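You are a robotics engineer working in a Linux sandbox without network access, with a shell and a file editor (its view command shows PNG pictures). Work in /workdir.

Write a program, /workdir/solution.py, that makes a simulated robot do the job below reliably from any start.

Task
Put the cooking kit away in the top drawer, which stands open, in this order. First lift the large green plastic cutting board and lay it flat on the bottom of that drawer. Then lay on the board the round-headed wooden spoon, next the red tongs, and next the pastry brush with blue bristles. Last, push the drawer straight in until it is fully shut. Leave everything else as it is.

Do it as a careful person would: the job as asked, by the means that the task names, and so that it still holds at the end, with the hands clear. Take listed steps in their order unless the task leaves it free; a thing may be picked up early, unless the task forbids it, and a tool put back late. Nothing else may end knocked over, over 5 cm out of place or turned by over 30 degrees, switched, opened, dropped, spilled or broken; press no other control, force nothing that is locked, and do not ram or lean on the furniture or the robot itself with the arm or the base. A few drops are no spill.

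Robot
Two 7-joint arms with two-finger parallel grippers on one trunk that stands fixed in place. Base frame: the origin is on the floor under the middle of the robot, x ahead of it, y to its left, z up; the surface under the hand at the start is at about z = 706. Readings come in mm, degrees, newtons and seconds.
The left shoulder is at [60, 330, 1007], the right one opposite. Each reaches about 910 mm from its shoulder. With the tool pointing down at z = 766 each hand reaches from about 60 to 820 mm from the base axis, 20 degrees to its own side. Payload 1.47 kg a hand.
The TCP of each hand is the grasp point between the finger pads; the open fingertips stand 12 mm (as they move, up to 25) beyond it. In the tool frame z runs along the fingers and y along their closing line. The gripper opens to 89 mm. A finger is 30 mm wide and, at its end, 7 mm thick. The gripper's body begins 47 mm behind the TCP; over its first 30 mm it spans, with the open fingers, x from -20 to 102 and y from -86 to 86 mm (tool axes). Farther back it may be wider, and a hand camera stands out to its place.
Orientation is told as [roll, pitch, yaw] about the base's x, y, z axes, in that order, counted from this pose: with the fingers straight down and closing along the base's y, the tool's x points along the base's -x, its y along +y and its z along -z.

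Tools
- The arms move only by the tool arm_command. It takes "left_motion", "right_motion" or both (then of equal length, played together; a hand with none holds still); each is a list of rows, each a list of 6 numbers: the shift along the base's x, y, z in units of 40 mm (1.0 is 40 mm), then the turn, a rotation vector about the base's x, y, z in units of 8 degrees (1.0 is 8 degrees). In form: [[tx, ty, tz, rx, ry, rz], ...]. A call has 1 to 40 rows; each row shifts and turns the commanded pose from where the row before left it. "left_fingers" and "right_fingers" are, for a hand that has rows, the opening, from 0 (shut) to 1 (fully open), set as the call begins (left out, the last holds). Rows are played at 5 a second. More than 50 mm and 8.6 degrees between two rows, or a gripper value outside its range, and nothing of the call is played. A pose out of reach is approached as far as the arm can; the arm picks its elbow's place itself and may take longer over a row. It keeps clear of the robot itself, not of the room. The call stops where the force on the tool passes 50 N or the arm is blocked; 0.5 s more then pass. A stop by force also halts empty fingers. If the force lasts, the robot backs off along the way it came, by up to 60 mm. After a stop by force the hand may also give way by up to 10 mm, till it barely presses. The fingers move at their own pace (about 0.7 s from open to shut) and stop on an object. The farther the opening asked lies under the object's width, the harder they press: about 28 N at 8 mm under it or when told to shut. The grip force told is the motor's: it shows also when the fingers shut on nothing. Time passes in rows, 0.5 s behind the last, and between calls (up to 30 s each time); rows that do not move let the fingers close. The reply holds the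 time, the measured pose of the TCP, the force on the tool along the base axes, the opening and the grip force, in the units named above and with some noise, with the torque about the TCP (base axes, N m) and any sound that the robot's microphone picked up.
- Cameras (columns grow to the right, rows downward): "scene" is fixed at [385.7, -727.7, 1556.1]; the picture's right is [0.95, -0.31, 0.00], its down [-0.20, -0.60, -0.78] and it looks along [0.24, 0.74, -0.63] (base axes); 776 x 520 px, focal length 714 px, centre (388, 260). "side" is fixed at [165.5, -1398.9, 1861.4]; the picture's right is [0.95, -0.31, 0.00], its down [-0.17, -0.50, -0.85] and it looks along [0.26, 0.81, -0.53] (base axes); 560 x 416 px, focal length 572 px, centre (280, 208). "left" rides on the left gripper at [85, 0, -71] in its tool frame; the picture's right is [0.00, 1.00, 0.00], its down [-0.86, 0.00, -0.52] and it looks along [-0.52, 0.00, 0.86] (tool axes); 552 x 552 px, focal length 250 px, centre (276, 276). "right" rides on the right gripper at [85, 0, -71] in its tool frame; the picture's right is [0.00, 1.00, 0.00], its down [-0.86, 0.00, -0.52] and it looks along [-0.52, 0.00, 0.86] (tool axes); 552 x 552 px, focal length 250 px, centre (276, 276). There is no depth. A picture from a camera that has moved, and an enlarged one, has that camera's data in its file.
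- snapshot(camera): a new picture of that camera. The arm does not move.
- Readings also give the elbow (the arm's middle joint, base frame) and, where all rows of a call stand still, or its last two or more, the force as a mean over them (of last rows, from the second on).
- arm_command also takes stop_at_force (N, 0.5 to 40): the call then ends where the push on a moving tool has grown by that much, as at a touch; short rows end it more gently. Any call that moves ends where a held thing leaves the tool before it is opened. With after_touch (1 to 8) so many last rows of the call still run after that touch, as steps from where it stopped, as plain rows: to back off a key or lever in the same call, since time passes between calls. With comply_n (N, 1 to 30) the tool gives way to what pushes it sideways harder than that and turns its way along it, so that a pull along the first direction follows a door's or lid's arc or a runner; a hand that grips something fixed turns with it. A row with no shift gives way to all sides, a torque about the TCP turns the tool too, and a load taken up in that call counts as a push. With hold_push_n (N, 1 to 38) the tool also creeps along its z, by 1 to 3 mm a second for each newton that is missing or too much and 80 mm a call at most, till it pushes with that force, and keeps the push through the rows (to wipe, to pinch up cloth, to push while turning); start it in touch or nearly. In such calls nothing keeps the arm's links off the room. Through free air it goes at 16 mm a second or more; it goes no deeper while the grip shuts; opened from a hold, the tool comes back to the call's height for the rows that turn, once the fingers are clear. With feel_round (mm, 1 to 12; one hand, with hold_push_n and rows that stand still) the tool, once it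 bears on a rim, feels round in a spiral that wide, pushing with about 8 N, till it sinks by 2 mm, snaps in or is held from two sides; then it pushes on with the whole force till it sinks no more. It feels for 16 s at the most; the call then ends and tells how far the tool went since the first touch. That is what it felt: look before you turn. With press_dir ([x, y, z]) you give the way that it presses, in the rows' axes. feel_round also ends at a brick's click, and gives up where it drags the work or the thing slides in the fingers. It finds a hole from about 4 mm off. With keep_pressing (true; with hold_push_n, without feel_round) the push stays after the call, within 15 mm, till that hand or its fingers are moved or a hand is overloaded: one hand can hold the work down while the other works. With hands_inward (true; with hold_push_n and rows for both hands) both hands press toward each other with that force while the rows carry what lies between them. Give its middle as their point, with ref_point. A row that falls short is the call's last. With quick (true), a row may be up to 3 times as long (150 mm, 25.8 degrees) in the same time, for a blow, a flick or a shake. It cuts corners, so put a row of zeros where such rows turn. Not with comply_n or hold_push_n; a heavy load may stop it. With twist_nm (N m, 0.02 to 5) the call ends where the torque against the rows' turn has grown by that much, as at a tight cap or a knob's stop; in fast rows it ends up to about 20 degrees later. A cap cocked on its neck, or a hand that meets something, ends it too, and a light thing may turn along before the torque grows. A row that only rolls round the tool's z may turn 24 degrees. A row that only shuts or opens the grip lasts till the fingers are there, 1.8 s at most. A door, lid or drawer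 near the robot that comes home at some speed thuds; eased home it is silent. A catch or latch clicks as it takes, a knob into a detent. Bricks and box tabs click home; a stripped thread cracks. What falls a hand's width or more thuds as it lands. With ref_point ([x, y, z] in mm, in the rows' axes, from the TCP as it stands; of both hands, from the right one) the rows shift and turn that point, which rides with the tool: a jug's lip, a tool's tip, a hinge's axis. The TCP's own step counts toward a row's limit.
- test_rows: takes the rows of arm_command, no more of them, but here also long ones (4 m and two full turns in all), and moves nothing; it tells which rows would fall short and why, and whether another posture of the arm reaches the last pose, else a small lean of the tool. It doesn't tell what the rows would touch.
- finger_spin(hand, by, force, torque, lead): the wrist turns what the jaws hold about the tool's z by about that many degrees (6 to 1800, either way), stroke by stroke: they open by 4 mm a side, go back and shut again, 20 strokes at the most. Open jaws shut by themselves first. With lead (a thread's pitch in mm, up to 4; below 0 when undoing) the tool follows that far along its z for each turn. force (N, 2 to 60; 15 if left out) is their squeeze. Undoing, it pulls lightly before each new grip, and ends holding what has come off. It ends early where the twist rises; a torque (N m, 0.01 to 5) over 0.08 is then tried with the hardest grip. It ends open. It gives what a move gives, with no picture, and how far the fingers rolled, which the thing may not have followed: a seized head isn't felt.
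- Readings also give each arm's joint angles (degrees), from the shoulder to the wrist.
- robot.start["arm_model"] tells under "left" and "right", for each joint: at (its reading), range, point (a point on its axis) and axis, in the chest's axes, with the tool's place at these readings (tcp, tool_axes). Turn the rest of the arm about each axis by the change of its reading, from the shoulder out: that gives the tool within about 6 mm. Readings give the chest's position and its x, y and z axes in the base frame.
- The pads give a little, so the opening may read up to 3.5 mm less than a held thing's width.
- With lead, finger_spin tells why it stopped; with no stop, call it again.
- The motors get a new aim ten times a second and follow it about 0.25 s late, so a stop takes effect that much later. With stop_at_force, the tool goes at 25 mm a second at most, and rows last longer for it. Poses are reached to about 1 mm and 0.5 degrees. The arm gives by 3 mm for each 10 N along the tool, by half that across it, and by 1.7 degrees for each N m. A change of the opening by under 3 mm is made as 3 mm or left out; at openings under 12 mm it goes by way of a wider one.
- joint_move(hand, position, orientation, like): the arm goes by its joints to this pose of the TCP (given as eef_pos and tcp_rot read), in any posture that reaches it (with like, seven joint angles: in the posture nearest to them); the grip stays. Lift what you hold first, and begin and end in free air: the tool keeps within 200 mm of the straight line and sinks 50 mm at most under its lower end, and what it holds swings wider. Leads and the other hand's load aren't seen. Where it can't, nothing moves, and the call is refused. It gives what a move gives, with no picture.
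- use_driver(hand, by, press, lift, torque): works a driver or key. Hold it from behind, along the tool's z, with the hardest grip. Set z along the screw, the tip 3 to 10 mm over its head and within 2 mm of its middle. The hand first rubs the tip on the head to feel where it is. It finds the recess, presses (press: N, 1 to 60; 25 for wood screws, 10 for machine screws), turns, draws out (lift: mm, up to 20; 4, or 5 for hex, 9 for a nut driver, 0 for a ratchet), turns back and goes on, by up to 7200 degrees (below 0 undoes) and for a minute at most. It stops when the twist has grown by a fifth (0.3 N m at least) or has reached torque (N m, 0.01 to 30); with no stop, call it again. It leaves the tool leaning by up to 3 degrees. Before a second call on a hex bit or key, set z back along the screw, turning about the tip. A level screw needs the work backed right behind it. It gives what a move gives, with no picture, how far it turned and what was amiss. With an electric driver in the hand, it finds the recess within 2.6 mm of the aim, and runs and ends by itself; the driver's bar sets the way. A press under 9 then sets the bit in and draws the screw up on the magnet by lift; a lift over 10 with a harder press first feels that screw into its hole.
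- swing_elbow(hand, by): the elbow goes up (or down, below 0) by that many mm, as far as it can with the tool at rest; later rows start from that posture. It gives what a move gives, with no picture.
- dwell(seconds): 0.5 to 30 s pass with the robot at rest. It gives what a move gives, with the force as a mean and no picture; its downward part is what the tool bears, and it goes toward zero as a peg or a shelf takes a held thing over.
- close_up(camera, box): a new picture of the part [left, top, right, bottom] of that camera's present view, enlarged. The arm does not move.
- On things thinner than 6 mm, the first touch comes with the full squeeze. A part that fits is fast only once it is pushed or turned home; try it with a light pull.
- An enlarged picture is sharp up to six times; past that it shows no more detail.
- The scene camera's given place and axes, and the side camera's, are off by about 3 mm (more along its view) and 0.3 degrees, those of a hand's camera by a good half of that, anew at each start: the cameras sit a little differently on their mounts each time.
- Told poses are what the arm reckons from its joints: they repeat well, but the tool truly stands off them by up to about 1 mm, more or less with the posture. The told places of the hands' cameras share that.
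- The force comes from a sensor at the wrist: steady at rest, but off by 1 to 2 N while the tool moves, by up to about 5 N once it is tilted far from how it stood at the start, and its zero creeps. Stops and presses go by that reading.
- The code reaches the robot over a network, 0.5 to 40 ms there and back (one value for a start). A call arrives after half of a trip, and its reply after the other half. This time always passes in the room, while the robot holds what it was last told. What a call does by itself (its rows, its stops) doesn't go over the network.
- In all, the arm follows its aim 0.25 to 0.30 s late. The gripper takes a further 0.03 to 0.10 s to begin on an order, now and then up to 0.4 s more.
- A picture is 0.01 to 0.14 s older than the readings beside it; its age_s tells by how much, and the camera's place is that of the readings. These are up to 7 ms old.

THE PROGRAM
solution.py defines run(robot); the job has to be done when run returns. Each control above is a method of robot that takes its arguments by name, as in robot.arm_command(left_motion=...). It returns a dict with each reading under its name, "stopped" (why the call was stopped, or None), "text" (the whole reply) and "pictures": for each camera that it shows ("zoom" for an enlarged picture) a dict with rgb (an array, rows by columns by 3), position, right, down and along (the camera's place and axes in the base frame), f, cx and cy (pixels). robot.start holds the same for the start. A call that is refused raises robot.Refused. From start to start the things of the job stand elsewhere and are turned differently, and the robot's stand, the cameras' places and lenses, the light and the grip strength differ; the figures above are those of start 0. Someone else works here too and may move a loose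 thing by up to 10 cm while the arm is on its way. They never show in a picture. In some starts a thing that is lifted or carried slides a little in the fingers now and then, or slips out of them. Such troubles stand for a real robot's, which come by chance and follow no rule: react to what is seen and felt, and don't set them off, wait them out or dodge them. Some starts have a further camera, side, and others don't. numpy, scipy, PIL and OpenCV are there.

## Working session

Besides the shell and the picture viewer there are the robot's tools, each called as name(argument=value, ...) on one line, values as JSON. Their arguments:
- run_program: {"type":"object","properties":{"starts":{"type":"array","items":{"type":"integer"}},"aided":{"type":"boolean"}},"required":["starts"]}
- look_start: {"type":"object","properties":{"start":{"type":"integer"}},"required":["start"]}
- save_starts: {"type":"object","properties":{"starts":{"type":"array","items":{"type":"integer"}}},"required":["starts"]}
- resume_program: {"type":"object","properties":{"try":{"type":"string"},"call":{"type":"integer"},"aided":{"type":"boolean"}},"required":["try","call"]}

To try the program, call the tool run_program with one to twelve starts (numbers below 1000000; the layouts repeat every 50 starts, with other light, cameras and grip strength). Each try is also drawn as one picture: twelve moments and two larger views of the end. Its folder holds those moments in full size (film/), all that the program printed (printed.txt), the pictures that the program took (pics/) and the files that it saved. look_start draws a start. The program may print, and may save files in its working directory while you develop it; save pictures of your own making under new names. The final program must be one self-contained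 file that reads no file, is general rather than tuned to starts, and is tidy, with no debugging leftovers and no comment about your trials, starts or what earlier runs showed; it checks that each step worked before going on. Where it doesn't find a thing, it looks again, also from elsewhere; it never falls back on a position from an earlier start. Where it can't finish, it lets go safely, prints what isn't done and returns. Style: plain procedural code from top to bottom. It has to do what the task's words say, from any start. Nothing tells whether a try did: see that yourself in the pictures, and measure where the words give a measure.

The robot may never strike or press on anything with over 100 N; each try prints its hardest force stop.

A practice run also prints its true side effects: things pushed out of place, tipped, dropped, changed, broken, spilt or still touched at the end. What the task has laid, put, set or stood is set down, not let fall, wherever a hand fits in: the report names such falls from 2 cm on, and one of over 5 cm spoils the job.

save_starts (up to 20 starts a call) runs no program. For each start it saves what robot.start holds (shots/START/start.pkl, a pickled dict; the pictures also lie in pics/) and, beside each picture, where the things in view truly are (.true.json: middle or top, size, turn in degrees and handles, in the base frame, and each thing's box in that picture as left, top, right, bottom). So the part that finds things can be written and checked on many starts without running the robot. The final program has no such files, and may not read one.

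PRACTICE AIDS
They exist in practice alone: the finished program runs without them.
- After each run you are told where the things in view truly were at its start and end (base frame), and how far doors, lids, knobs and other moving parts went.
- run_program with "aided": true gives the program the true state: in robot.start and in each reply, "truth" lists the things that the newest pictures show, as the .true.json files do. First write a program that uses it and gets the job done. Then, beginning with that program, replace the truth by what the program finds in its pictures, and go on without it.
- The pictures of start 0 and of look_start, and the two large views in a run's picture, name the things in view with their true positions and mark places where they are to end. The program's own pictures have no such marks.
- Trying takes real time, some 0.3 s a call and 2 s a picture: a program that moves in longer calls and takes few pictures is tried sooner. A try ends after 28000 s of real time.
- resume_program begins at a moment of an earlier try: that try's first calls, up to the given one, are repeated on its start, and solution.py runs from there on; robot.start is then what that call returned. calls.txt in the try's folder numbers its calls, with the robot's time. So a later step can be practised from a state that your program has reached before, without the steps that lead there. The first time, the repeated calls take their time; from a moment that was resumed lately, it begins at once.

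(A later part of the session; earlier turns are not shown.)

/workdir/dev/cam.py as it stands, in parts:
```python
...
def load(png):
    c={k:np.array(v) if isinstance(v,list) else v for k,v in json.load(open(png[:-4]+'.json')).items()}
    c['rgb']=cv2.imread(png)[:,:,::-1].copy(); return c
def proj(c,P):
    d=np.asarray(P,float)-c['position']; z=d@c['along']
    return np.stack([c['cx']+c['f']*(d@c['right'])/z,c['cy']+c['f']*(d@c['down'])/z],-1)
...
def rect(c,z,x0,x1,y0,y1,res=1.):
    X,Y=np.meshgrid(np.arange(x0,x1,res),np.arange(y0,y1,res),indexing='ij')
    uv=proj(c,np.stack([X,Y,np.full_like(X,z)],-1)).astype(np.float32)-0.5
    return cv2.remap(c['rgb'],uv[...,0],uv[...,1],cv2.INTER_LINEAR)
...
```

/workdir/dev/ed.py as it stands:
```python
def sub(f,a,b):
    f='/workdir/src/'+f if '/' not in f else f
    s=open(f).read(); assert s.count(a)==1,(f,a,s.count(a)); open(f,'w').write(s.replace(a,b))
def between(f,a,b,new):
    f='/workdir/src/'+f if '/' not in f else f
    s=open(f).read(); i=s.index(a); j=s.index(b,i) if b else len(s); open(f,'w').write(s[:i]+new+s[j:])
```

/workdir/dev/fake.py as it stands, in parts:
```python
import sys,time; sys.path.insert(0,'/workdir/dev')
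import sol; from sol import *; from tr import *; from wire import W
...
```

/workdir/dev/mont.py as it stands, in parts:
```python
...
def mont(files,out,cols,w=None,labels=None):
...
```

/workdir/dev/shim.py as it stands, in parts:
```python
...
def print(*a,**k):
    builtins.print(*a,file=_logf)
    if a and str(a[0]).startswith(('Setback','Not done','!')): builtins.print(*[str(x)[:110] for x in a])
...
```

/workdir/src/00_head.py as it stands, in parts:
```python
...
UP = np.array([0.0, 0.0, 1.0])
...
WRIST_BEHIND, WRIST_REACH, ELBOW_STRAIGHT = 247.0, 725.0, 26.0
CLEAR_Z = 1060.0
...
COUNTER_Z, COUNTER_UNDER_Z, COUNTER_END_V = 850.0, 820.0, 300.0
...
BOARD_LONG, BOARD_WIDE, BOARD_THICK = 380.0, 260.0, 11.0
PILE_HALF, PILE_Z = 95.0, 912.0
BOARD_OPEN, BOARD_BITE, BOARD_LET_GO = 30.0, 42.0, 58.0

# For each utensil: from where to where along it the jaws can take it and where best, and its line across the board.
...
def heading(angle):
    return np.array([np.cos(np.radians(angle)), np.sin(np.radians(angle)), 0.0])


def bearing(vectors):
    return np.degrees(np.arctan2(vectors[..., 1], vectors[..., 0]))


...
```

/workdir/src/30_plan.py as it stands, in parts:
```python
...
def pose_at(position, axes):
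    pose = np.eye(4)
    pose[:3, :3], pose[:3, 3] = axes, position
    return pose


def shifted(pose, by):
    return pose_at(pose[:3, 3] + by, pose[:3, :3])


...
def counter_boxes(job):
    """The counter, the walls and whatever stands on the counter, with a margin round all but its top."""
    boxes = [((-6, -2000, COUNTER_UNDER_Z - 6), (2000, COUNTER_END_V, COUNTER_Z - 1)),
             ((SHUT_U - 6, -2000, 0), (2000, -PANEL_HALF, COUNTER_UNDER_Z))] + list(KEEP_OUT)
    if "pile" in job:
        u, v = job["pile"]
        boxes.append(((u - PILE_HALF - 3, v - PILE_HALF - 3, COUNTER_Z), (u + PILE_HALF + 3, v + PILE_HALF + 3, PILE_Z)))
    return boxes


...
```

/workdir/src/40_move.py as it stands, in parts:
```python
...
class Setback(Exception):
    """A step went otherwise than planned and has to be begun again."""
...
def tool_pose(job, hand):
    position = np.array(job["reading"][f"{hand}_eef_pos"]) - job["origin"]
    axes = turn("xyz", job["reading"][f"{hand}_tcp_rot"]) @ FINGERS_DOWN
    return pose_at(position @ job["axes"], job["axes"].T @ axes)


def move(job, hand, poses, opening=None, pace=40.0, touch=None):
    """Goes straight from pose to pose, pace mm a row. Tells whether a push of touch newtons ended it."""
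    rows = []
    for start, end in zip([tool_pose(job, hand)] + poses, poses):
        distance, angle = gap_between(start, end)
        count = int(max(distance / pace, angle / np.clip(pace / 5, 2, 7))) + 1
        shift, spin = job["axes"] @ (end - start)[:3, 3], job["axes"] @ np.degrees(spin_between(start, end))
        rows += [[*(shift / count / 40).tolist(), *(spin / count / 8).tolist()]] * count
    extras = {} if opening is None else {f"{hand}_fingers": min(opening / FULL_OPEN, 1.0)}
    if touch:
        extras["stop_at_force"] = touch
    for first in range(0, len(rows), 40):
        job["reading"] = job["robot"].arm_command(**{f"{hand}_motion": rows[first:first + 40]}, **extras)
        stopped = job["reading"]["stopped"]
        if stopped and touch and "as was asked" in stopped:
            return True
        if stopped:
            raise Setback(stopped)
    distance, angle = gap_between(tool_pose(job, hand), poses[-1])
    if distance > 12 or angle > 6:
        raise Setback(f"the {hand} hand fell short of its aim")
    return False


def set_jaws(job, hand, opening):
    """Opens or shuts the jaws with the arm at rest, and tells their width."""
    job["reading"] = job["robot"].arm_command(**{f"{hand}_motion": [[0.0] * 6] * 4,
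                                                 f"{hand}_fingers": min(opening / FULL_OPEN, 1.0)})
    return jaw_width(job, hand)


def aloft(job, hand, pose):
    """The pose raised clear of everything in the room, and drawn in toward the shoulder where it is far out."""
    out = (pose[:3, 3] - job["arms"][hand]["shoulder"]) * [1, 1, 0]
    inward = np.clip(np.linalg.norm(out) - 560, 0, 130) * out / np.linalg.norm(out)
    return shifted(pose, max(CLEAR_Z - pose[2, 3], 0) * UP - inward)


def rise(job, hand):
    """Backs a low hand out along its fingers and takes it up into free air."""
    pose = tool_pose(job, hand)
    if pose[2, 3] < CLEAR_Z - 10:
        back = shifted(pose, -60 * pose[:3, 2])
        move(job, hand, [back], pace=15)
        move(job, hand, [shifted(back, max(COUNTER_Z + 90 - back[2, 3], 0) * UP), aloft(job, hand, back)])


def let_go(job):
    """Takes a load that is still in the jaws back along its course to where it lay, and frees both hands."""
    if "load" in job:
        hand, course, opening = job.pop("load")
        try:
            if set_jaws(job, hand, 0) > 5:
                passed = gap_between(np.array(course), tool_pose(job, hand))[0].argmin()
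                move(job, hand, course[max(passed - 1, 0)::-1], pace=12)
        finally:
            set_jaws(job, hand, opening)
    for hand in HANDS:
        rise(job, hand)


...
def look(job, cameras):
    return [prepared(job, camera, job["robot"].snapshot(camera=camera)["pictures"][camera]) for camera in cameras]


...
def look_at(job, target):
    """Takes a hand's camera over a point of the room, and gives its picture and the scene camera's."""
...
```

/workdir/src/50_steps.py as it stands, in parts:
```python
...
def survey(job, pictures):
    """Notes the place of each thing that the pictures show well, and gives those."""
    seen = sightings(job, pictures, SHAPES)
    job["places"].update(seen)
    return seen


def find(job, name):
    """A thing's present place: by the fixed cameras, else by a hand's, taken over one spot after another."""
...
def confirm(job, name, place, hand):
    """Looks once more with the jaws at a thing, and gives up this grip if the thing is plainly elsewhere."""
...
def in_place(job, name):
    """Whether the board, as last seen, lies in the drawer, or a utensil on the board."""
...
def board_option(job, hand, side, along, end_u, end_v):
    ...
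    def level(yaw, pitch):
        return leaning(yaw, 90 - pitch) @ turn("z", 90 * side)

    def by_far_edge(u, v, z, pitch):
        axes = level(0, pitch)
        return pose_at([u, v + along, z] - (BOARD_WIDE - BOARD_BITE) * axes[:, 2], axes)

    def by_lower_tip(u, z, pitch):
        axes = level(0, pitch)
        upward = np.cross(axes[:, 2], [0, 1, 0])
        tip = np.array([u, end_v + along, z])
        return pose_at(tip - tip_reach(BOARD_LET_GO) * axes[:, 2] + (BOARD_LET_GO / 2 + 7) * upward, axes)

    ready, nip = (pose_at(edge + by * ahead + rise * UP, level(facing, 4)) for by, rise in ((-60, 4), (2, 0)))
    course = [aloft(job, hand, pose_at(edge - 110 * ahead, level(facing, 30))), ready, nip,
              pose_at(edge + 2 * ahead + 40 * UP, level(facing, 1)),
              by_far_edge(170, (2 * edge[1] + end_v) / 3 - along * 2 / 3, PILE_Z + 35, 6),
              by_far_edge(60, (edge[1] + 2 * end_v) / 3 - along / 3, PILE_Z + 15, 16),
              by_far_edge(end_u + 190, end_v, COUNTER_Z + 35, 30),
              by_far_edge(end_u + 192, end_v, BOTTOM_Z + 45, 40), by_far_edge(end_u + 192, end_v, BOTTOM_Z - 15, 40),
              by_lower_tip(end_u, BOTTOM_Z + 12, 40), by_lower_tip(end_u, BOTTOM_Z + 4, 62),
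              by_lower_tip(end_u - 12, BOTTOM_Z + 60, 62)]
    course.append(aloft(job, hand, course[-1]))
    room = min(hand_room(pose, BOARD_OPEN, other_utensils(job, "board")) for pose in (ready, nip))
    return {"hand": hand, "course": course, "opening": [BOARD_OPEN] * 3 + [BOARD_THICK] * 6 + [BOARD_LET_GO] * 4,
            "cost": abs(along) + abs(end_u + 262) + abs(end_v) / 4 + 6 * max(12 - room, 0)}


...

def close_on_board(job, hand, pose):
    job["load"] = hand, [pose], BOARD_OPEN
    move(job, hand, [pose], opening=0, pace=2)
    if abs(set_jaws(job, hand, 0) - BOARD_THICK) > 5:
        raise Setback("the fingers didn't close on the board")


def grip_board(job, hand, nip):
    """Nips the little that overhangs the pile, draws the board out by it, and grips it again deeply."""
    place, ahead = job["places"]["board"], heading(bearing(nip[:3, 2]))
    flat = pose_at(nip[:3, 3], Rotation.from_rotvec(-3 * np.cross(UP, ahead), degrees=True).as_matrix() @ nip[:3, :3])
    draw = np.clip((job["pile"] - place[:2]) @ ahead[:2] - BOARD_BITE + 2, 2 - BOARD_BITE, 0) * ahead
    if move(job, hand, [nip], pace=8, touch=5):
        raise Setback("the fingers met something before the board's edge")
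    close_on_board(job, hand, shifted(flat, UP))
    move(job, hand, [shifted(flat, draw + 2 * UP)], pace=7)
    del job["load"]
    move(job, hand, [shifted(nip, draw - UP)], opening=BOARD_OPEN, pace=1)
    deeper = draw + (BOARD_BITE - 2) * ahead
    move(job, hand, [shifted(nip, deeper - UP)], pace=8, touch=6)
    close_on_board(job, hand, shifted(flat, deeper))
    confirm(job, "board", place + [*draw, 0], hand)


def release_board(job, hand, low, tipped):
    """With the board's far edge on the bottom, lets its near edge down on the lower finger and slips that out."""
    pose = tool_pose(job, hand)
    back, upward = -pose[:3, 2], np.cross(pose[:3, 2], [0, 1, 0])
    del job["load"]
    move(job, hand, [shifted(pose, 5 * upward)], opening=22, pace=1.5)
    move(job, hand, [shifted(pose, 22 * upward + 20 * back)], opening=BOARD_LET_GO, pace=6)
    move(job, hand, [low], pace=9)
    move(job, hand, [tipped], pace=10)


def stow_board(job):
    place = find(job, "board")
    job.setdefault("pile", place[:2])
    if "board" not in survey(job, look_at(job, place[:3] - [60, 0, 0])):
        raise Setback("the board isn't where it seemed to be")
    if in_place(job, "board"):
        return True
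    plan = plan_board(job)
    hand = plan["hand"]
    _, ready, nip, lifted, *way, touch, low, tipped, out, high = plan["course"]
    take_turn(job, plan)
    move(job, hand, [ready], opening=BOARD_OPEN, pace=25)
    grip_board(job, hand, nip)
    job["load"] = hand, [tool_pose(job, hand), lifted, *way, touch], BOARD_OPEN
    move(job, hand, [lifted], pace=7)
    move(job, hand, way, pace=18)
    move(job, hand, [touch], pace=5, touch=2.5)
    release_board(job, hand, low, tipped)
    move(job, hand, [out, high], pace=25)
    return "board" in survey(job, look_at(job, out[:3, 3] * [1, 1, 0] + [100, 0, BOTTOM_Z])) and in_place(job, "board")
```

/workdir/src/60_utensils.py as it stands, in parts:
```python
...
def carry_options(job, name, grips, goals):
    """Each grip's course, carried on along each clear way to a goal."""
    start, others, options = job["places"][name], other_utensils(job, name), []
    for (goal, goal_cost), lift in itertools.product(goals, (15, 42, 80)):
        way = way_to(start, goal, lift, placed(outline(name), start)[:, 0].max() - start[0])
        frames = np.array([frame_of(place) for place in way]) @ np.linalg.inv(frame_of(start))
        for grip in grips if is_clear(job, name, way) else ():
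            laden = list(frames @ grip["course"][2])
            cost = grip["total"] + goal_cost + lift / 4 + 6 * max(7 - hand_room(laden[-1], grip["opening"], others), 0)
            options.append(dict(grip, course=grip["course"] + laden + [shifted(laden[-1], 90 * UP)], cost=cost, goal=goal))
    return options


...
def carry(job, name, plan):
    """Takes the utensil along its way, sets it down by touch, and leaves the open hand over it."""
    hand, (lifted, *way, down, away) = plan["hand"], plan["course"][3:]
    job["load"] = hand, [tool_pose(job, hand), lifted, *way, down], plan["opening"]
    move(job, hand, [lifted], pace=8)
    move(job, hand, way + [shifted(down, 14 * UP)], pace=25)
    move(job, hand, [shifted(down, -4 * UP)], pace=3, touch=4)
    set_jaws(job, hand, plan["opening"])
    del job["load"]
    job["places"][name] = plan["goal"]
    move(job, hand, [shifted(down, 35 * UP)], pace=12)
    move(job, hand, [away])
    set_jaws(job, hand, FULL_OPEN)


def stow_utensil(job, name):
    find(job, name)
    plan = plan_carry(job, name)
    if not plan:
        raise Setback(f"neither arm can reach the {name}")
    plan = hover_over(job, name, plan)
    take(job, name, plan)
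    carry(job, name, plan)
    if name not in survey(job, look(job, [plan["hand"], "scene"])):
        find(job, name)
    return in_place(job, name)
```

View /workdir/runs/021_start8/film.png

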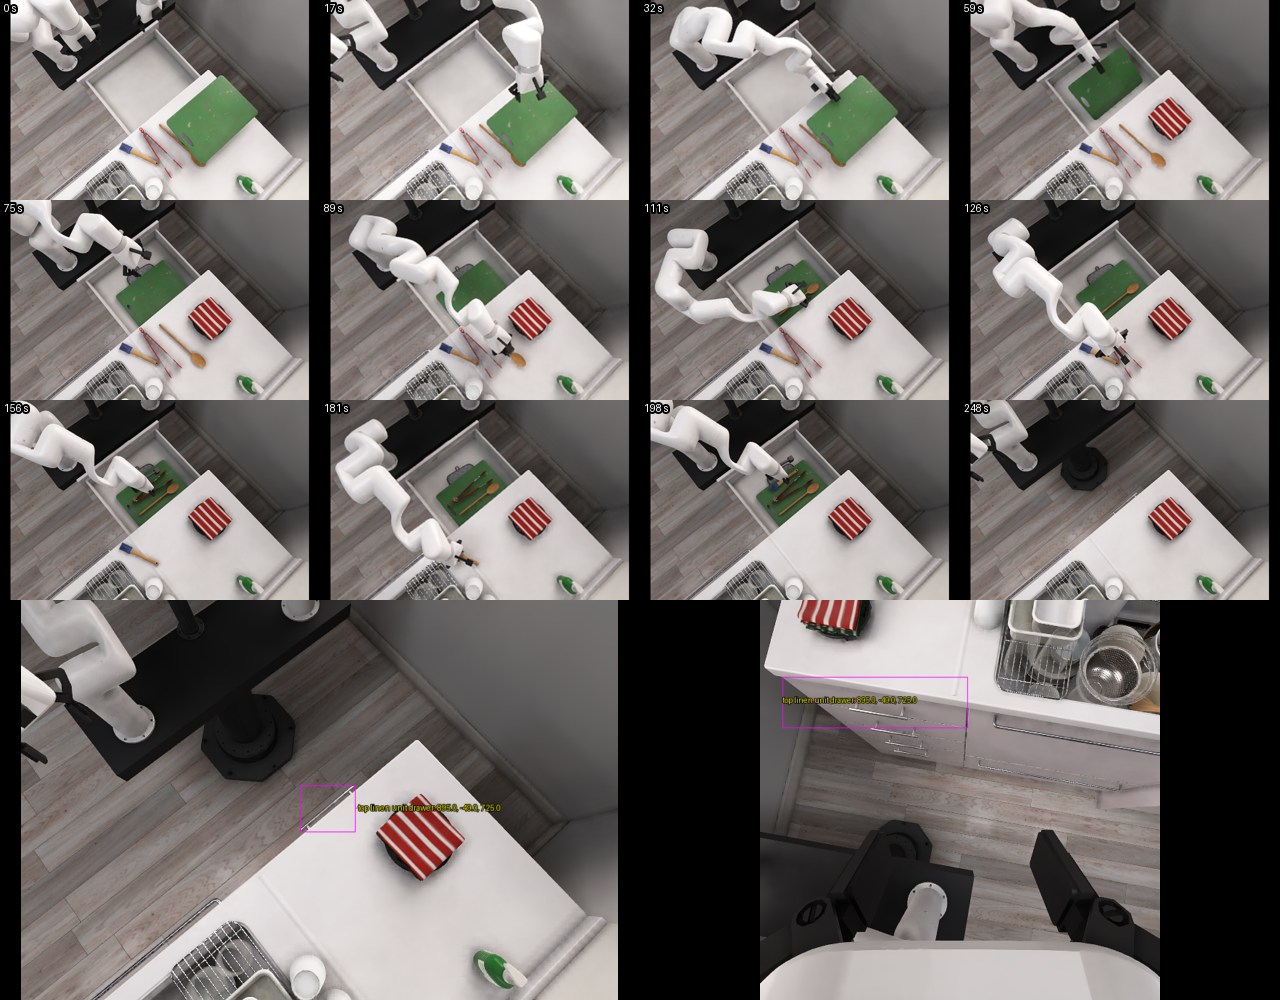

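```bash
cd /workdir && grep -l "pot holder" runs/0*/pics/*.true.json 2>/dev/null | head -3; ls runs/021_start7/pics | head -40; python3 - <<'EOF'
import json,glob
seen=set()
for f in sorted(glob.glob('/workdir/shots/*/pics/*.true.json')+glob.glob('/workdir/runs/*/pics/*.true.json')):
    for t in json.load(open(f))['things']:
        if t['name'] not in seen: seen.add(t['name']); print(f[9:],{k:v for k,v in t.items() if k!='box'})
EOF
```

```text
000_left.json
000_left.png
000_right.json
000_right.png
000_scene.json
000_scene.png
000_side.json
000_side.png
004_left.json
004_left.png
005_right.json
005_right.png
006_scene.json
006_scene.png
007_scene.json
007_scene.png
008_side.json
008_side.png
010_right.json
010_right.png
011_scene.json
011_scene.png
026_right.json
026_right.png
027_scene.json
027_scene.png
028_side.json
028_side.png
043_right.json
043_right.png
044_scene.json
044_scene.png
045_scene.json
045_scene.png
046_side.json
046_side.png
050_right.json
050_right.png
051_scene.json
051_scene.png
shots/0/pics/000_left.true.json {'name': 'plastic board', 'centre': [870.0, 60.0, 917.0], 'size': [380.0, 260.0, 11.0], 'yaw': -90.0, 'tilt': 1, 'foot_top_z': [907.0, 926.0]}
shots/0/pics/000_left.true.json {'name': 'top linen unit drawer inside', 'top': [513.0, -49.0, 706.0], 'size': [507.0, 506.0], 'yaw': -90.0}
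shots/0/pics/000_left.true.json {'name': 'wooden spoon', 'centre': [874.0, -109.0, 858.0], 'size': [299.0, 48.0, 16.0], 'yaw': 180.0, 'tilt': 0, 'foot_top_z': [850.0, 866.0], 'handles': [[933.0, -110.0, 856.0]]}
shots/0/pics/000_left.true.json {'name': 'tongs', 'centre': [825.0, -226.0, 865.0], 'size': [269.0, 45.0, 30.0], 'yaw': 0.0, 'tilt': 0, 'foot_top_z': [850.0, 880.0], 'handles': [[793.0, -240.0, 865.0]]}
shots/0/pics/000_left.true.json {'name': 'pastry brush', 'centre': [777.0, -320.0, 856.0], 'size': [206.0, 36.0, 11.0], 'yaw': 172.0, 'tilt': 5, 'foot_top_z': [848.0, 865.0], 'handles': [[815.0, -325.0, 855.0]]}
shots/0/pics/000_left.true.json {'name': 'top linen unit drawer', 'centre': [445.0, -49.0, 725.0], 'handles': [[192.0, -49.0, 744.0]], 'moves': 'slides', 'axis': [-1.0, 0.0, 0.0], 'now': 450.0, 'shut_open': [0.0, 495.0]}
shots/11/pics/000_left.true.json {'name': 'glass tumbler', 'centre': [515.0, -611.0, 901.0], 'size': [78.0, 78.0, 88.0], 'yaw': -135.0, 'tilt': 180, 'foot_top_z': [857.0, 945.0]}
shots/11/pics/000_left.true.json {'name': 'tall white cup', 'centre': [687.0, -637.0, 909.0], 'size': [86.0, 84.0, 118.0], 'yaw': -135.0, 'tilt': 180, 'foot_top_z': [850.0, 968.0]}
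shots/11/pics/000_left.true.json {'name': 'wire draining rack', 'centre': [568.0, -738.0, 853.0], 'size': [203.0, 418.0, 8.0], 'yaw': -135.0, 'tilt': 0, 'foot_top_z': [849.0, 857.0]}
```

```bash
cd /workdir && cat > dev/t.py <<'EOF'
import sys,glob; sys.path.insert(0,'/workdir/dev')
from cam import *; from mont import mont; from wire import W
import os
ims=[]
for i,run in ((7,'021_start7'),(5,'021_start5'),(2,'021_start2')):
    fs=sorted(glob.glob(f'/workdir/runs/{run}/pics/*.png'))
    o,R=W(i);o=o+R[:,0]*157
    best=[]
    for f in fs:
        if int(os.path.basename(f)[:3])<34: continue
        c=load(f);P=o+np.array([200,109,912.]);d=P-c['position'];uv=proj(c,P)
        if d@c['along']>0 and 30<uv[0]<c['rgb'].shape[1]-30 and 30<uv[1]<c['rgb'].shape[0]-30: best.append((c['f']/np.linalg.norm(d),f))
    sel=[sorted([b for b in best if ('scene' in b[1])==k])[-1][1] for k in (True,False)]
    for f in sel:
        c=load(f);im=rect(c,912,o[0]+40,o[0]+360,o[1]-50,o[1]+270,0.8)[::-1,::-1,::-1].copy()
        for u in range(60,360,20): cv2.putText(im,str(u),(0,int((360-u)/.8)),0,.35,(0,0,255),1); cv2.line(im,(22,int((360-u)/.8)),(40,int((360-u)/.8)),(0,0,255))
        for v in range(-40,270,40): cv2.putText(im,str(v),(int((270-v)/.8),12),0,.35,(0,0,255),1); cv2.line(im,(int((270-v)/.8),0),(int((270-v)/.8),22),(0,0,255))
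        print(f);ims.append(im)
mont(ims,'/workdir/v/a.png',3)
EOF
python3 dev/t.py; grep -n "arm" runs/021_start{2,5,7}/log.txt | grep -E "t8[69]" | cut -c1-130
```

```text
/workdir/runs/021_start7/pics/132_scene.png
/workdir/runs/021_start7/pics/116_side.png
/workdir/runs/021_start5/pics/144_scene.png
/workdir/runs/021_start5/pics/128_side.png
/workdir/runs/021_start2/pics/118_scene.png
/workdir/runs/021_start2/pics/098_right.png
runs/021_start2/log.txt:15:  [12] 25s arm l [ 16.1 103.1 919.1] t86 y0 F [-1.5 -1.9  0. ] w 29.6 0.1 q [ 33  48  -2 114  34 -70  8
runs/021_start2/log.txt:16:  [13] 28s arm l [ 78.4 101.6 915.3] t86 y0 F [-1.4 -1.6 -0.2] w 29.6 0.1 q [ 31  55  -4  99  32 -62  7
runs/021_start2/log.txt:17:  [14] 29s arm l [ 77.5 101.3 916.3] t89 y-0 F [-0.5 -2.  -0.2] w 11.2 28.0 q [ 31  58  -4  97  31 -66 
runs/021_start2/log.txt:18:  [15] 31s arm l [ 77.3 101.2 916.3] t89 y-0 F [-1.1 -1.6 -0.2] w 11.2 27.9 q [ 31  58  -4  97  31 -66 
runs/021_start2/log.txt:19:  [16] 32s arm l [ 38.9 101.9 917.3] t89 y0 F [-0.  -1.  -1.2] w 11.2 27.9 q [ 32  53  -2 106  32 -71  
runs/021_start2/log.txt:21:  [18] 36s arm l [ 78.3 102.6 915.5] t86 y-0 F [-1.5 -1.9 -0.4] w 30.0 0.1 q [ 30  55  -3  99  31 -62  
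runs/021_start5/log.txt:16:  [13] 29s arm r [ 15.3 106.  919.8] t86 y1 F [-0.4  0.1  0.3] w 29.7 0.0 q [  54   52   -8   78 -112  
runs/021_start5/log.txt:17:  [14] 33s arm r [ 77.  107.1 916.1] t86 y1 F [-0.8 -0.3 -0.1] w 29.7 0.2 q [  48   62   -7   60 -110  
runs/021_start5/log.txt:19:  [16] 35s arm r [ 76.3 106.3 915.6] t89 y1 F [-0.1  0.6  0. ] w 11.1 28.1 q [  49   63   -9   60 -113 
runs/021_start5/log.txt:20:  [17] 37s arm r [ 37.8 104.9 917.1] t89 y1 F [ 2.5  0.1 -0.3] w 11.1 28.0 q [  53   56  -10   72 -114 
runs/021_start5/log.txt:22:  [19] 42s arm r [ 76.4 104.8 914.3] t86 y1 F [-0.4  0.3  0. ] w 29.7 0.2 q [  48   62   -8   61 -110  
runs/021_start5/log.txt:26:  [25] 47s arm r [ 76.6 105.6 955.6] t89 y1 F [  0.1   0.3 -10.1] w 11.1 28.2 q [  49   58   -9   62 -1
runs/021_start7/log.txt:15:  [12] 25s arm r [ 15.  106.5 920. ] t86 y0 F [-0.3  0.4 -0.1] w 29.6 0.1 q [  35   30   -1  113 -137  
runs/021_start7/log.txt:16:  [13] 28s arm r [ 76.7 105.1 914.7] t86 y0 F [-0.6  0.1 -0.1] w 29.6 0.0 q [  31   39   -2   99 -139  
runs/021_start7/log.txt:17:  [14] 29s arm r [ 76.7 106.4 916.5] t89 y0 F [-0.2  0.5 -2.3] w 11.1 24.6 q [  32   40   -2  100 -141 
runs/021_start7/log.txt:18:  [15] 31s arm r [ 76.6 106.3 917.3] t89 y0 F [-0.5  0.4 -2.7] w 11.1 23.8 q [  32   40   -2  100 -141 
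runs/021_start7/log.txt:19:  [16] 33s arm r [ 37.1 105.6 917.3] t89 y0 F [ 2.5  0.4 -2.5] w 11.1 24.0 q [  34   34   -2  109 -140 
runs/021_start7/log.txt:20:  [17] 35s arm r [ 36.3 106.6 914.3] t86 y0 F [-0.3  0.3  0.1] w 30.0 0.0 q [  33   33   -1  108 -138  
runs/021_start7/log.txt:21:  [18] 37s arm r [ 76.  105.7 914.3] t86 y-0 F [-0.3  0.3 -0.3] w 30.0 0.1 q [  31   39   -1   99 -139 
```

View /workdir/v/a.png

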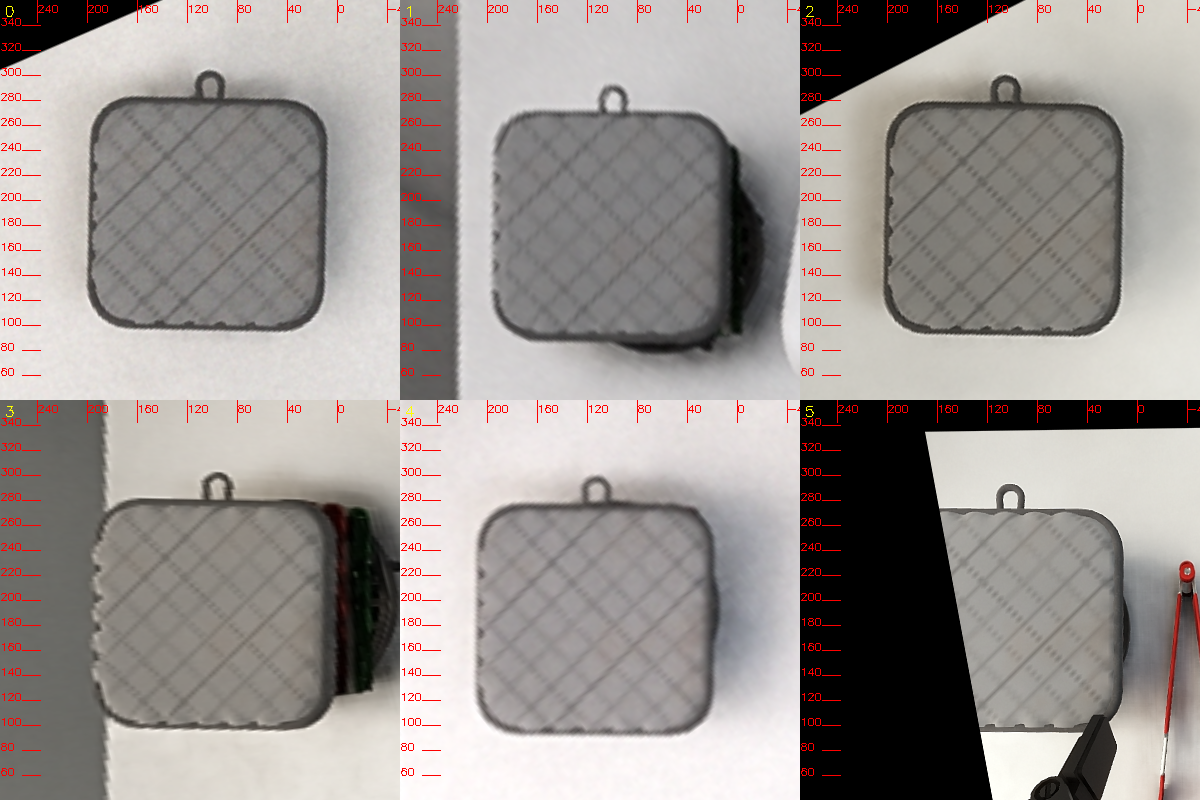

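```bash
cd /workdir && grep -B12 -A3 "Setback" runs/021_start5/log.txt | cut -c1-200; tail -22 runs/021_start7/log.txt | cut -c1-200; grep -h "stopped in" runs/021_*/log.txt | cut -c1-90
```

```text
      see tongs [ 146.2 -192.8  850.    -0.2] 0.9 err [-2.3 -2.9] -0.1 true [ 158.5 -176.   865. ] tilt 0 z [850.0, 880.0] @63
      see brush [ 124.4 -252.1  850.    -0. ] 1.0 err [ 1.  -2.2] 0.0 true [ 123.4 -249.9  857. ] tilt 4 z [849.0, 864.0] @63
   plan tongs 1.6 ('right', -25, 30, '[-152.3   -0.1  716.5  -89.8]', 8)
  [64] 125s joi r [ -14.1 -225.3 1060.5] t30 y0 F [0.3 0.2 0. ] w 88.8 0.0 q [ 24   6  -8 106 -12  40  24] like [ 27   6 -11 106 -11  40  23]  
  [65] 128s arm r [ 113.1 -193.3  954.8] t30 y-1 F [-0.1  0.3  0.1] w 88.8 0.1 q [21 36 -7 79 -8 36 22]   
      see board [-128.9   -0.1  705.5  -90.2] 0.67 err [ 1.5 -2.6] -0.1 true [-126.2    1.4  711. ] tilt 0 z [705.0, 716.0] @67
      see spoon [-79.9  -4.8 716.5 -90.6] 1.0 err [ 3.1 -2.6] -0.6 true [-77.3  -1.7 724. ] tilt 0 z [716.0, 732.0] @67
      see tongs [ 148.6 -190.6  850.    -0.4] 0.88 err [ 0.1 -0.7] -0.3 true [ 158.5 -176.   865. ] tilt 0 z [850.0, 880.0] @67
      see brush [ 127.5 -250.2  850.    -0.2] 0.97 err [ 4.  -0.3] -0.1 true [ 123.4 -249.9  857. ] tilt 4 z [849.0, 864.0] @67
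   plan tongs 0.7 ('right', -25, 30, '[-154.9    0.   716.5  -90.2]', 9)
  [68] 133s arm r [ 124.2 -189.6  913.8] t30 y0 F [0.7 0.2 0.1] w 56.7 0.1 q [21 42 -7 78 -7 32 22]   
  [69] 135s arm r [ 125.1 -189.6  899.2] t30 y0 F [0.7 0.2 0.9] w 56.7 0.6 q [21 43 -7 78 -7 31 22]  stopped in row 6 (right hand): the force on the tool changed by as much as was asked; the commanded
Setback: the fingers met something above the tongs.
  [70] 136s arm r [  94.3 -190.4  950.6] t30 y0 F [0.4 0.1 0.1] w 56.7 0.0 q [22 33 -7 86 -8 33 23]   
  [71] 139s arm r [ -29.5 -223.6 1059.7] t30 y0 F [0.2 0.1 0.1] w 56.7 0.0 q [ 25   3  -8 109 -13  40  25]   
      see board [-127.    -0.   705.5  -90. ] 0.66 err [ 1.4 -0.7] 0.1 true [-126.2    1.4  711. ] tilt 0 z [705.0, 716.0] @73
      see tongs [-151.2    1.2  716.5  -88.3] 0.78 err [-1.1 -0.1] -0.4 true [-136.7   -9.3  731. ] tilt 0 z [716.0, 746.0] @108
      see brush [-224.3    2.9  716.5   90.2] 0.99 err [ 2.4 -0.5] 0.1 true [-224.7    0.5  722. ] tilt 0 z [716.0, 728.0] @108
Done: lay the brush on the board.
  [109] 205s arm r [-224.3  -23.5  895.2] t15 y90 F [-0.3  0.5 -0.2] w 88.8 0.0 q [ 10  -8   7 140  22  46 -88]   
  [110] 207s arm r [-223.7  -23.1 1059.2] t15 y90 F [-0.3  0.3 -0.4] w 88.8 0.1 q [  9 -16   5 120  17  73 -80]   
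  [111] 209s joi r [-153.   -10.9 1060.8] t30 y20 F [-0.3  0.3 -0.4] w 88.8 0.1 q [ 20 -20   0 133   0  37   0] like [ 20 -20   0 133   0  37   0]  
      see board [-124.4    5.6  705.5   90.5] 0.98 err [0.2 2.3] 0.4 true [-126.7    5.7  711. ] tilt 0 z [705.0, 716.0] @113
      see spoon [-74.    2.  716.5 -90.1] 1.0 err [0.9 1.7] -0.2 true [-75.7   2.9 724. ] tilt 0 z [716.0, 732.0] @113
      see tongs [-150.2    1.   716.5  -88.1] 0.89 err [-0.8  0.9] -0.3 true [-136.7   -9.3  731. ] tilt 0 z [716.0, 746.0] @113
      see brush [-223.1    0.8  716.5   89.9] 0.94 err [ 0.4 -1.6] -0.3 true [-224.7    0.5  722. ] tilt 0 z [716.0, 728.0] @113
Done: see that all lies in its place.
  [114] 215s joi r [-483.7  129.5 1079.6] t15 y0 F [-0.2  0.4 -0.5] w 88.8 0.0 q [ 74 -32   3 129 -13  79  79] like [ 78 -32   0 129 -15  80  81]  
  [115] 217s arm r [-484.4  130.5  854.1] t15 y-1 F [-0.6  0.5 -0.1] w 0.0 19.6 q [ 70 -17   5 157 -21  39  91]   
  [116] 219s arm r [-483.4  129.6  808.9] t15 y2 F [-0.2  0.4 -0.1] w 0.0 19.8 q [ 66 -10   7 159 -28  29  98]   
  [117] 229s arm r [-247.9  130.6  801.5] t34 y-1 F [-5.1 -0.3  1.3] w 0.0 18.2 q [ 56  12 -12 138 -76  21 116]   
  [118] 237s arm r [-71.3 131.3 792. ] t52 y0 F [-4.7  0.5 -0.2] w 0.0 17.6 q [  49   34  -16  112 -110   22  142]   
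  [119] 242s arm r [-16.5 128.9 792.9] t52 y-0 F [-1.5  0.3  0.3] w 0.0 19.6 q [  45   40  -18  102 -106   18  136]  stopped in row 21 (right hand): the force on the tool changed by as much as was ask
  [120] 243s arm r [-88.1 130.3 792.9] t52 y-0 F [-0.1  0.4 -0.3] w 0.0 19.8 q [  50   31  -16  116 -111   24  144]   
  [121] 246s arm r [-158.6  130.3 1066.6] t45 y0 F [-0.3  0.4 -0.4] w 0.0 20.1 q [ 52  -8  -9 124 -51  40  76]   
Done: shut the drawer.
  [122] 248s joi r [-336.9 -241.2 1236.8] t35 y10 F [-0.2  0.2 -0.4] w 0.0 19.5 q [ -9 -56  -8 126   8  78 -25] like [-10 -56  -8 126   8  78 -25]  
  [123] 250s arm r [-337.2 -241.1 1237.2] t35 y10 F [-0.4  0.6 -0.2] w 88.8 0.2 q [ -9 -56  -8 126   8  78 -25]   
  [26] 50s arm l [-237.6   -0.6  850.9] t51 y1 F [-1.  -1.1 -8.7] w 10.8 28.0 q [ 53  28  
  [45] 91s arm r [ 183.2 -149.3  878.9] t30 y3 F [-0.2 -0.7  0.6] w 27.6 0.2 q [ 11  59   
  [60] 114s arm r [  99.3 -161.5  878. ] t15 y5 F [-0.5 -0.5  0.5] w 27.6 0.2 q [ 10  47  
  [68] 129s arm r [-71.8  34.7 745.1] t15 y-89 F [-0.1 -0.7  0. ] w 11.2 27.7 q [ 36  61  
  [85] 160s arm r [113.  -53.1 873.7] t40 y1 F [-0.7 -0.9  1. ] w 69.5 0.3 q [ 30  47 -10 
  [93] 176s arm r [-152.1   28.   745.2] t40 y-90 F [-0.  -1.  -0.1] w 12.0 27.8 q [ 60  7
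  [27] 57s arm r [-236.2    0.4  851.8] t50 y1 F [ 0.   0.2 -8.5] w 10.8 27.9 q [ 59  14  
  [45] 92s arm r [142.1 -79.1 878.3] t30 y4 F [0.3 0.3 1.1] w 28.5 0.5 q [ 21  59   6  53 
  [53] 106s arm r [-76.6 -39.6 746.4] t30 y90 F [0.2 0.4 0.1] w 10.8 27.7 q [-21  64  55 1
  [69] 135s arm r [ 125.1 -189.6  899.2] t30 y0 F [0.7 0.2 0.9] w 56.7 0.6 q [21 43 -7 78 
  [80] 156s arm r [  95.3 -132.   873.9] t15 y-7 F [ 0.3 -0.   1.1] w 56.7 0.1 q [26 53 -9
  [88] 170s arm r [-155.3  -16.7  744.1] t15 y89 F [ 0.3 -0.3  0.1] w 12.9 28.1 q [ 19  37
  [105] 199s arm r [ 139.4 -249.9  877.6] t30 y-0 F [-0.4  0.7  0.8] w 38.7 0.4 q [ 10  44
  [113] 213s arm r [-226.6   10.3  751.5] t30 y90 F [ 0.2 -0.1  0.9] w 21.3 28.1 q [-13  4
  [130] 260s arm r [-14.6  -0.6 793.3] t52 y0 F [-0.6  0.2  0.8] w 0.0 19.9 q [ 59  48 -30
  [26] 53s arm r [-236.1    1.1  848. ] t51 y1 F [-0.6  0.5 -8.1] w 10.7 23.9 q [  36   -7
  [44] 90s arm r [217.7 -84.8 878.6] t40 y-9 F [-0.3  0.2  0.5] w 27.8 0.0 q [  6  60   4 
  [52] 105s arm r [-74.9 -33.7 745.9] t40 y-90 F [-0.1 -0.   0.5] w 10.7 24.4 q [ 40  50 -
  [69] 137s arm r [ 185.6 -164.8  876. ] t30 y6 F [-0.3 -0.   0.5] w 57.0 0.0 q [-10  54  
  [77] 152s arm r [-152.4   28.7  745.6] t30 y90 F [-0.2  0.2  0.2] w 13.7 23.8 q [  -9   
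  [94] 180s arm r [ 114.5 -249.8  877.4] t15 y-0 F [-0.5 -0.   0.8] w 35.5 0.0 q [ -1  46 
  [102] 195s arm r [-224.8   -8.6  745.1] t15 y90 F [-0.4  0.1  0.2] w 19.2 24.2 q [  10  
  [119] 242s arm r [-16.5 128.9 792.9] t52 y-0 F [-1.5  0.3  0.3] w 0.0 19.6 q [  45   40 
  [27] 56s arm r [-237.7    0.3  846.8] t52 y1 F [ 0.9 -0.6 -7.6] w 10.7 28.1 q [  50    4
  [45] 91s arm r [237.5 -83.6 877.8] t50 y8 F [ 0.8 -1.   0.3] w 28.5 0.2 q [ 29  75 -36  
  [53] 105s arm r [-70.2  29.3 750.6] t50 y89 F [ 0.1 -1.5  0.3] w 10.7 28.2 q [-41  90  7
  [70] 136s arm r [ 128.8 -193.9  874.8] t15 y-0 F [-0.2 -0.4  0.7] w 57.0 0.0 q [  3  51 
  [78] 150s arm r [-148.   -19.7  754.3] t15 y89 F [-0.4 -0.4 -0.1] w 12.9 26.7 q [  1  31
  [95] 180s arm r [ 101.9 -282.6  878.8] t15 y25 F [-0.1  0.1  0.5] w 38.9 0.0 q [ -3  44 
  [103] 193s arm r [-219.5    0.6  757.7] t15 y88 F [-0.4  0.   1.3] w 20.7 28.1 q [  8  2
  [120] 240s arm r [-18.6   0.2 793.8] t52 y-0 F [ 0.7 -0.7 -0.3] w 0.0 23.1 q [  45   39 
```

```bash
cd /workdir/dev && python3 - <<'EOF'
from ed import *
sub('00_head.py','''PILE_HALF, PILE_Z = 95.0, 912.0
BOARD_OPEN, BOARD_BITE, BOARD_LET_GO = 30.0, 42.0, 58.0
''','''PILE_HALF, PILE_Z = np.array([103.0, 95.0]), 912.0

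# The jaws' opening before and after they hold the board; how far the TCP stands in from the board's edge for the first
# nip and for the full grip; and how far the board is drawn out over the pile between the two.
BOARD_OPEN, BOARD_LET_GO = 30.0, 58.0
BOARD_NIP, BOARD_BITE, BOARD_DRAW = -9.0, 42.0, 56.0
''')
sub('30_plan.py','''        u, v = job["pile"]
        boxes.append(((u - PILE_HALF - 3, v - PILE_HALF - 3, COUNTER_Z), (u + PILE_HALF + 3, v + PILE_HALF + 3, PILE_Z)))
''','''        boxes.append(((*(job["pile"] - PILE_HALF - 3), COUNTER_Z), (*(job["pile"] + PILE_HALF + 3), PILE_Z)))
''')
between('40_move.py','def aloft','def let_go','''def aloft(job, hand, pose):
    """The pose raised clear of everything in the room, and drawn in toward the shoulder where the wrist is far out."""
    out = (pose[:3, 3] - WRIST_BEHIND * pose[:3, 2] - job["arms"][hand]["shoulder"]) * [1, 1, 0]
    inward = np.clip(np.linalg.norm(out) - 480, 0, 130) * out / np.linalg.norm(out)
    return shifted(pose, max(CLEAR_Z - pose[2, 3], 0) * UP - inward)


def rise(job, hand):
    """Takes a low hand up into free air; one that lies level first backs out along its fingers."""
    pose = tool_pose(job, hand)
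    if pose[2, 3] < CLEAR_Z - 15:
        free = shifted(pose, -75 * pose[:3, 2] if pose[2, 2] > -0.3 else max(COUNTER_Z + 25 - pose[2, 3], 60) * UP)
        move(job, hand, [free], pace=15, leeway=60)
        move(job, hand, [aloft(job, hand, free)])


''')
sub('40_move.py','pace=40.0, touch=None):','pace=40.0, touch=None, leeway=12.0):')
sub('40_move.py','if distance > 12 or angle > 6:','if distance > leeway or angle > leeway / 2:')
between('50_steps.py','''    ready, nip = (pose_at''','''              by_far_edge(170''','''    draw = np.clip((place[:2] - job["pile"]) @ ahead[:2] + BOARD_DRAW, 0, BOARD_DRAW)
    ready, nip = (pose_at(edge + by * ahead + rise * UP, level(facing, 4)) for by, rise in ((-65, 4), (BOARD_NIP, 0)))
    course = [aloft(job, hand, pose_at(edge - 110 * ahead, level(facing, 30))), ready, nip,
              pose_at(edge + (BOARD_BITE - draw) * ahead + 40 * UP, level(facing, 1)),
''')
sub('50_steps.py','''[BOARD_LET_GO] * 4,
            "cost": abs(along)''','''[BOARD_LET_GO] * 4,
            "draw": -draw * ahead, "cost": abs(along)''')
between('50_steps.py','def close_on_board','def release_board','''def close_on_board(job, hand, pose):
    job["load"] = hand, [pose], BOARD_OPEN
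    move(job, hand, [pose], opening=0, pace=2)
    if not BOARD_THICK - 3.5 < set_jaws(job, hand, 0) < BOARD_THICK + 1.5:
        raise Setback("the fingers didn't close on the board alone")


def grip_board(job, hand, nip, draw):
    """Nips the little that overhangs the pile, draws the board out by it, and grips it again deeply."""
    ahead = heading(bearing(nip[:3, 2]))
    flat = pose_at(nip[:3, 3], Rotation.from_rotvec(-3 * np.cross(UP, ahead), degrees=True).as_matrix() @ nip[:3, :3])
    deeper = draw + (BOARD_BITE - BOARD_NIP) * ahead
    if move(job, hand, [nip], pace=8, touch=5):
        raise Setback("the fingers met something before the board's edge")
    close_on_board(job, hand, shifted(flat, UP))
    move(job, hand, [shifted(flat, draw + 2 * UP)], pace=7)
    del job["load"]
    move(job, hand, [shifted(nip, draw - UP)], opening=BOARD_OPEN, pace=1)
    move(job, hand, [shifted(nip, deeper - UP)], pace=8, touch=6)
    close_on_board(job, hand, shifted(flat, deeper))
    confirm(job, "board", job["places"]["board"] + [*draw, 0], hand)


''')
sub('50_steps.py','''    place = find(job, "board")
    job.setdefault("pile", place[:2])
    if "board" not in survey(job, look_at(job, place[:3] - [60, 0, 0])):
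        raise Setback("the board isn't where it seemed to be")
    if in_place(job, "board"):
        return True
''','''    if "board" not in survey(job, look_at(job, find(job, "board")[:3] - [60, 0, 0])):
        raise Setback("the board isn't where it seemed to be")
    if in_place(job, "board"):
        return True
    job.setdefault("pile", job["places"]["board"][:2])
''')
sub('50_steps.py','grip_board(job, hand, nip)\n    job','grip_board(job, hand, nip, plan["draw"])\n    job')
sub('60_utensils.py','''            options.append(dict(grip, course=grip["course"] + laden + [shifted(laden[-1], 90 * UP)], cost=cost, goal=goal))
''','''            away = shifted(laden[-1], max(COUNTER_Z - laden[-1][2, 3], 75) * UP)
            course = grip["course"] + laden + [away, aloft(job, grip["hand"], away)]
            options.append(dict(grip, course=course, cost=cost, goal=goal))
''')
sub('60_utensils.py','(lifted, *way, down, away) = plan["hand"], plan["course"][3:]','(lifted, *way, down, away) = plan["hand"], plan["course"][3:-1]')
sub('60_utensils.py','''    if name not in survey(job, look(job, [plan["hand"], "scene"])):
        find(job, name)
''','''    seen = survey(job, look(job, [plan["hand"], "scene"]))
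    move(job, plan["hand"], plan["course"][-1:])
    if name not in seen:
        find(job, name)
''')
EOF
cd .. && ./mk && cd dev && (OMP_NUM_THREADS=1 python3 t_plan.py $(seq 0 2 39) > /tmp/a & OMP_NUM_THREADS=1 python3 t_plan.py $(seq 1 2 39) > /tmp/b; wait; sort -n /tmp/a /tmp/b | sed -E 's/ \([0-9]s\)//g; s/\[ *-?[0-9]+ +0 +-?90\]//g')
```

```text
1250 solution.py
0 board l 23 | sp r x40 t30 l15  c23 | to r x-25 t15 l15  c5 | br r x10 t15 l15  c4 | shut l 0
1 board r 23 | sp r x40 t40 l15  c26 | to r x-25 t30 l15  c7 | br r x10 t30 l15  c9 | shut r 0
2 board l 23 | sp r x40 t30 l15  c24 | to r x35 t30 l15  c22 | br r x10 t15 l15  c4 | shut r 0
3 board l 23 | sp r x25 t30 l15  c27 | to r x-25 t15 l15  c4 | br r x10 t15 l15  c4 | shut r 0
4 board l 59 | sp l x40 t60 l15  c33 | to l x-25 t30 l15  c7 | br r x10 t30 l15  c9 | shut r 9
5 board l 23 | sp r x40 t30 l15  c23 | to r x-40 t15 l15  c10 | br r x10 t30 l15  c7 | shut r 0
6 board l 23 | sp r x40 t30 l15  c23 | to r x-25 t15 l15  c4 | br r x-5 t15 l15  c8 | shut l 0
7 board l 23 | sp r x40 t40 l15  c27 | to r x-25 t30 l15  c14 | br r x-5 t15 l15  c8 | shut l 0
8 board r 23 | sp r x40 t50 l15  c32 | to r x-25 t15 l15  c5 | br r x10 t15 l15  c4 | shut l 0
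9 board l 23 | sp r x40 t15 l15  c18 | to r x-25 t15 l15  c5 | br r x-5 t15 l15  c8 | shut l 0
10 board l 25 | sp l x40 t15 l15  c21 | to l x35 t50 l15  c27 | br r x10 t15 l15  c5 | shut r 0
11 board r 23 | sp r x-5 t40 l15  c43 | to r x-25 t15 l15  c4 | br r x10 t30 l15  c7 | shut r 0
12 board l 23 | sp r x55 t41 l15  c55 | to r x-25 t15 l15  c5 | br r x10 t40 l15  c10 | shut l 9
13 board l 23 | sp r x55 t41 l42  c70 | to r x-25 t30 l15  c8 | br r x10 t15 l15  c4 | shut l 9
14 board l 23 | sp r x40 t41 l15  c42 | to r x-25 t30 l15  c11 | br r x-5 t15 l15  c8 | shut l 0
15 board l 23 | sp r x40 t30 l15  c23 | to r x50 t40 l15  c29 | br r x-50 t30 l15  c23 | shut l 0
16 board l 23 | spoon NONE | to r x65 t50 l15 [-150   25  -90] c43 | br r x-5 t15 l15  c9 | shut r 0
17 board l 23 | sp r x115 t30 l15  c51 | to r x-40 t15 l15  c10 | br r x10 t15 l15  c9 | shut r 0
18 board l 23 | spoon NONE | to r x-25 t30 l15  c8 | br r x-5 t15 l15  c8 | shut l 0
19 board l 23 | sp r x-140 t31 l15  c110 | to r x-25 t30 l15  c9 | br r x-5 t15 l15  c8 | shut l 0
20 board r 23 | sp r x40 t30 l42  c29 | to r x35 t40 l15  c45 | br r x10 t30 l15  c7 | shut r 0
21 board r 23 | sp r x40 t30 l15  c23 | to r x-25 t15 l15  c4 | br r x25 t15 l15  c8 | shut l 0
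22 board r 23 | spoon NONE | to r x-25 t15 l15  c4 | br r x-5 t15 l15  c8 | shut l 0
23 board r 23 | sp r x40 t30 l15  c22 | to r x-25 t40 l15  c11 | br r x10 t30 l15  c7 | shut r 0
24 board l 23 | sp r x40 t40 l15  c37 | to r x-25 t15 l15  c5 | br r x10 t15 l15  c4 | shut l 0
25 board l 25 | sp l x25 t50 l15  c37 | to r x-25 t30 l15  c9 | br r x10 t15 l15  c11 | shut r 0
26 board l 23 | sp r x10 t40 l15  c40 | to r x-25 t30 l15  c10 | br r x10 t30 l15  c7 | shut r 0
27 board r 23 | sp r x40 t40 l15  c31 | to r x-25 t15 l15  c5 | br r x10 t30 l15  c8 | shut l 0
28 board l 23 | sp r x-140 t30 l15  c73 | to r x-115 t40 l15 [-150   25   90] c44 | br r x10 t15 l15  c4 | shut l 0
29 board l 23 | sp r x40 t40 l15  c29 | to r x-25 t15 l15  c5 | br r x-5 t15 l15  c8 | shut l 0
30 board r 23 | sp r x40 t30 l15  c22 | to r x-115 t50 l15 [ 100 -120    7] c1 | to r x-25 t15 l15  c4 | br r x10 t15 l15  c4 | shut r 0
31 board r 23 | sp r x40 t30 l15  c22 | to r x-25 t15 l15  c4 | br r x-5 t15 l15  c8 | shut l 0
32 board r 23 | sp r x40 t30 l15  c23 | to r x-25 t15 l15  c4 | br r x-5 t15 l15  c8 | shut l 0
33 board r 23 | sp r x-5 t40 l15  c40 | to r x-25 t15 l15  c4 | br r x10 t15 l15  c4 | shut r 0
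34 board l 23 | sp r x55 t40 l15  c41 | to r x-40 t30 l15  c14 | br r x10 t30 l15  c7 | shut r 0
35 board r 23 | sp r x40 t40 l15  c31 | tongs NONE | br r x10 t15 l15  c4 | shut l 0
36 board l 25 | sp l x55 t15 l15  c22 | to l x-25 t50 l15  c11 | br r x10 t15 l15  c12 | shut r 0
37 board r 23 | sp r x40 t30 l15  c23 | to r x-25 t30 l15  c10 | br r x10 t30 l15  c7 | shut r 0
38 board r 23 | spoon NONE | to r x-25 t30 l15  c9 | br r x10 t15 l15  c4 | shut r 0
39 board l 23 | sp r x40 t40 l15  c31 | to r x-25 t30 l15  c8 | br r x-5 t30 l15  c13 | shut r 0
```

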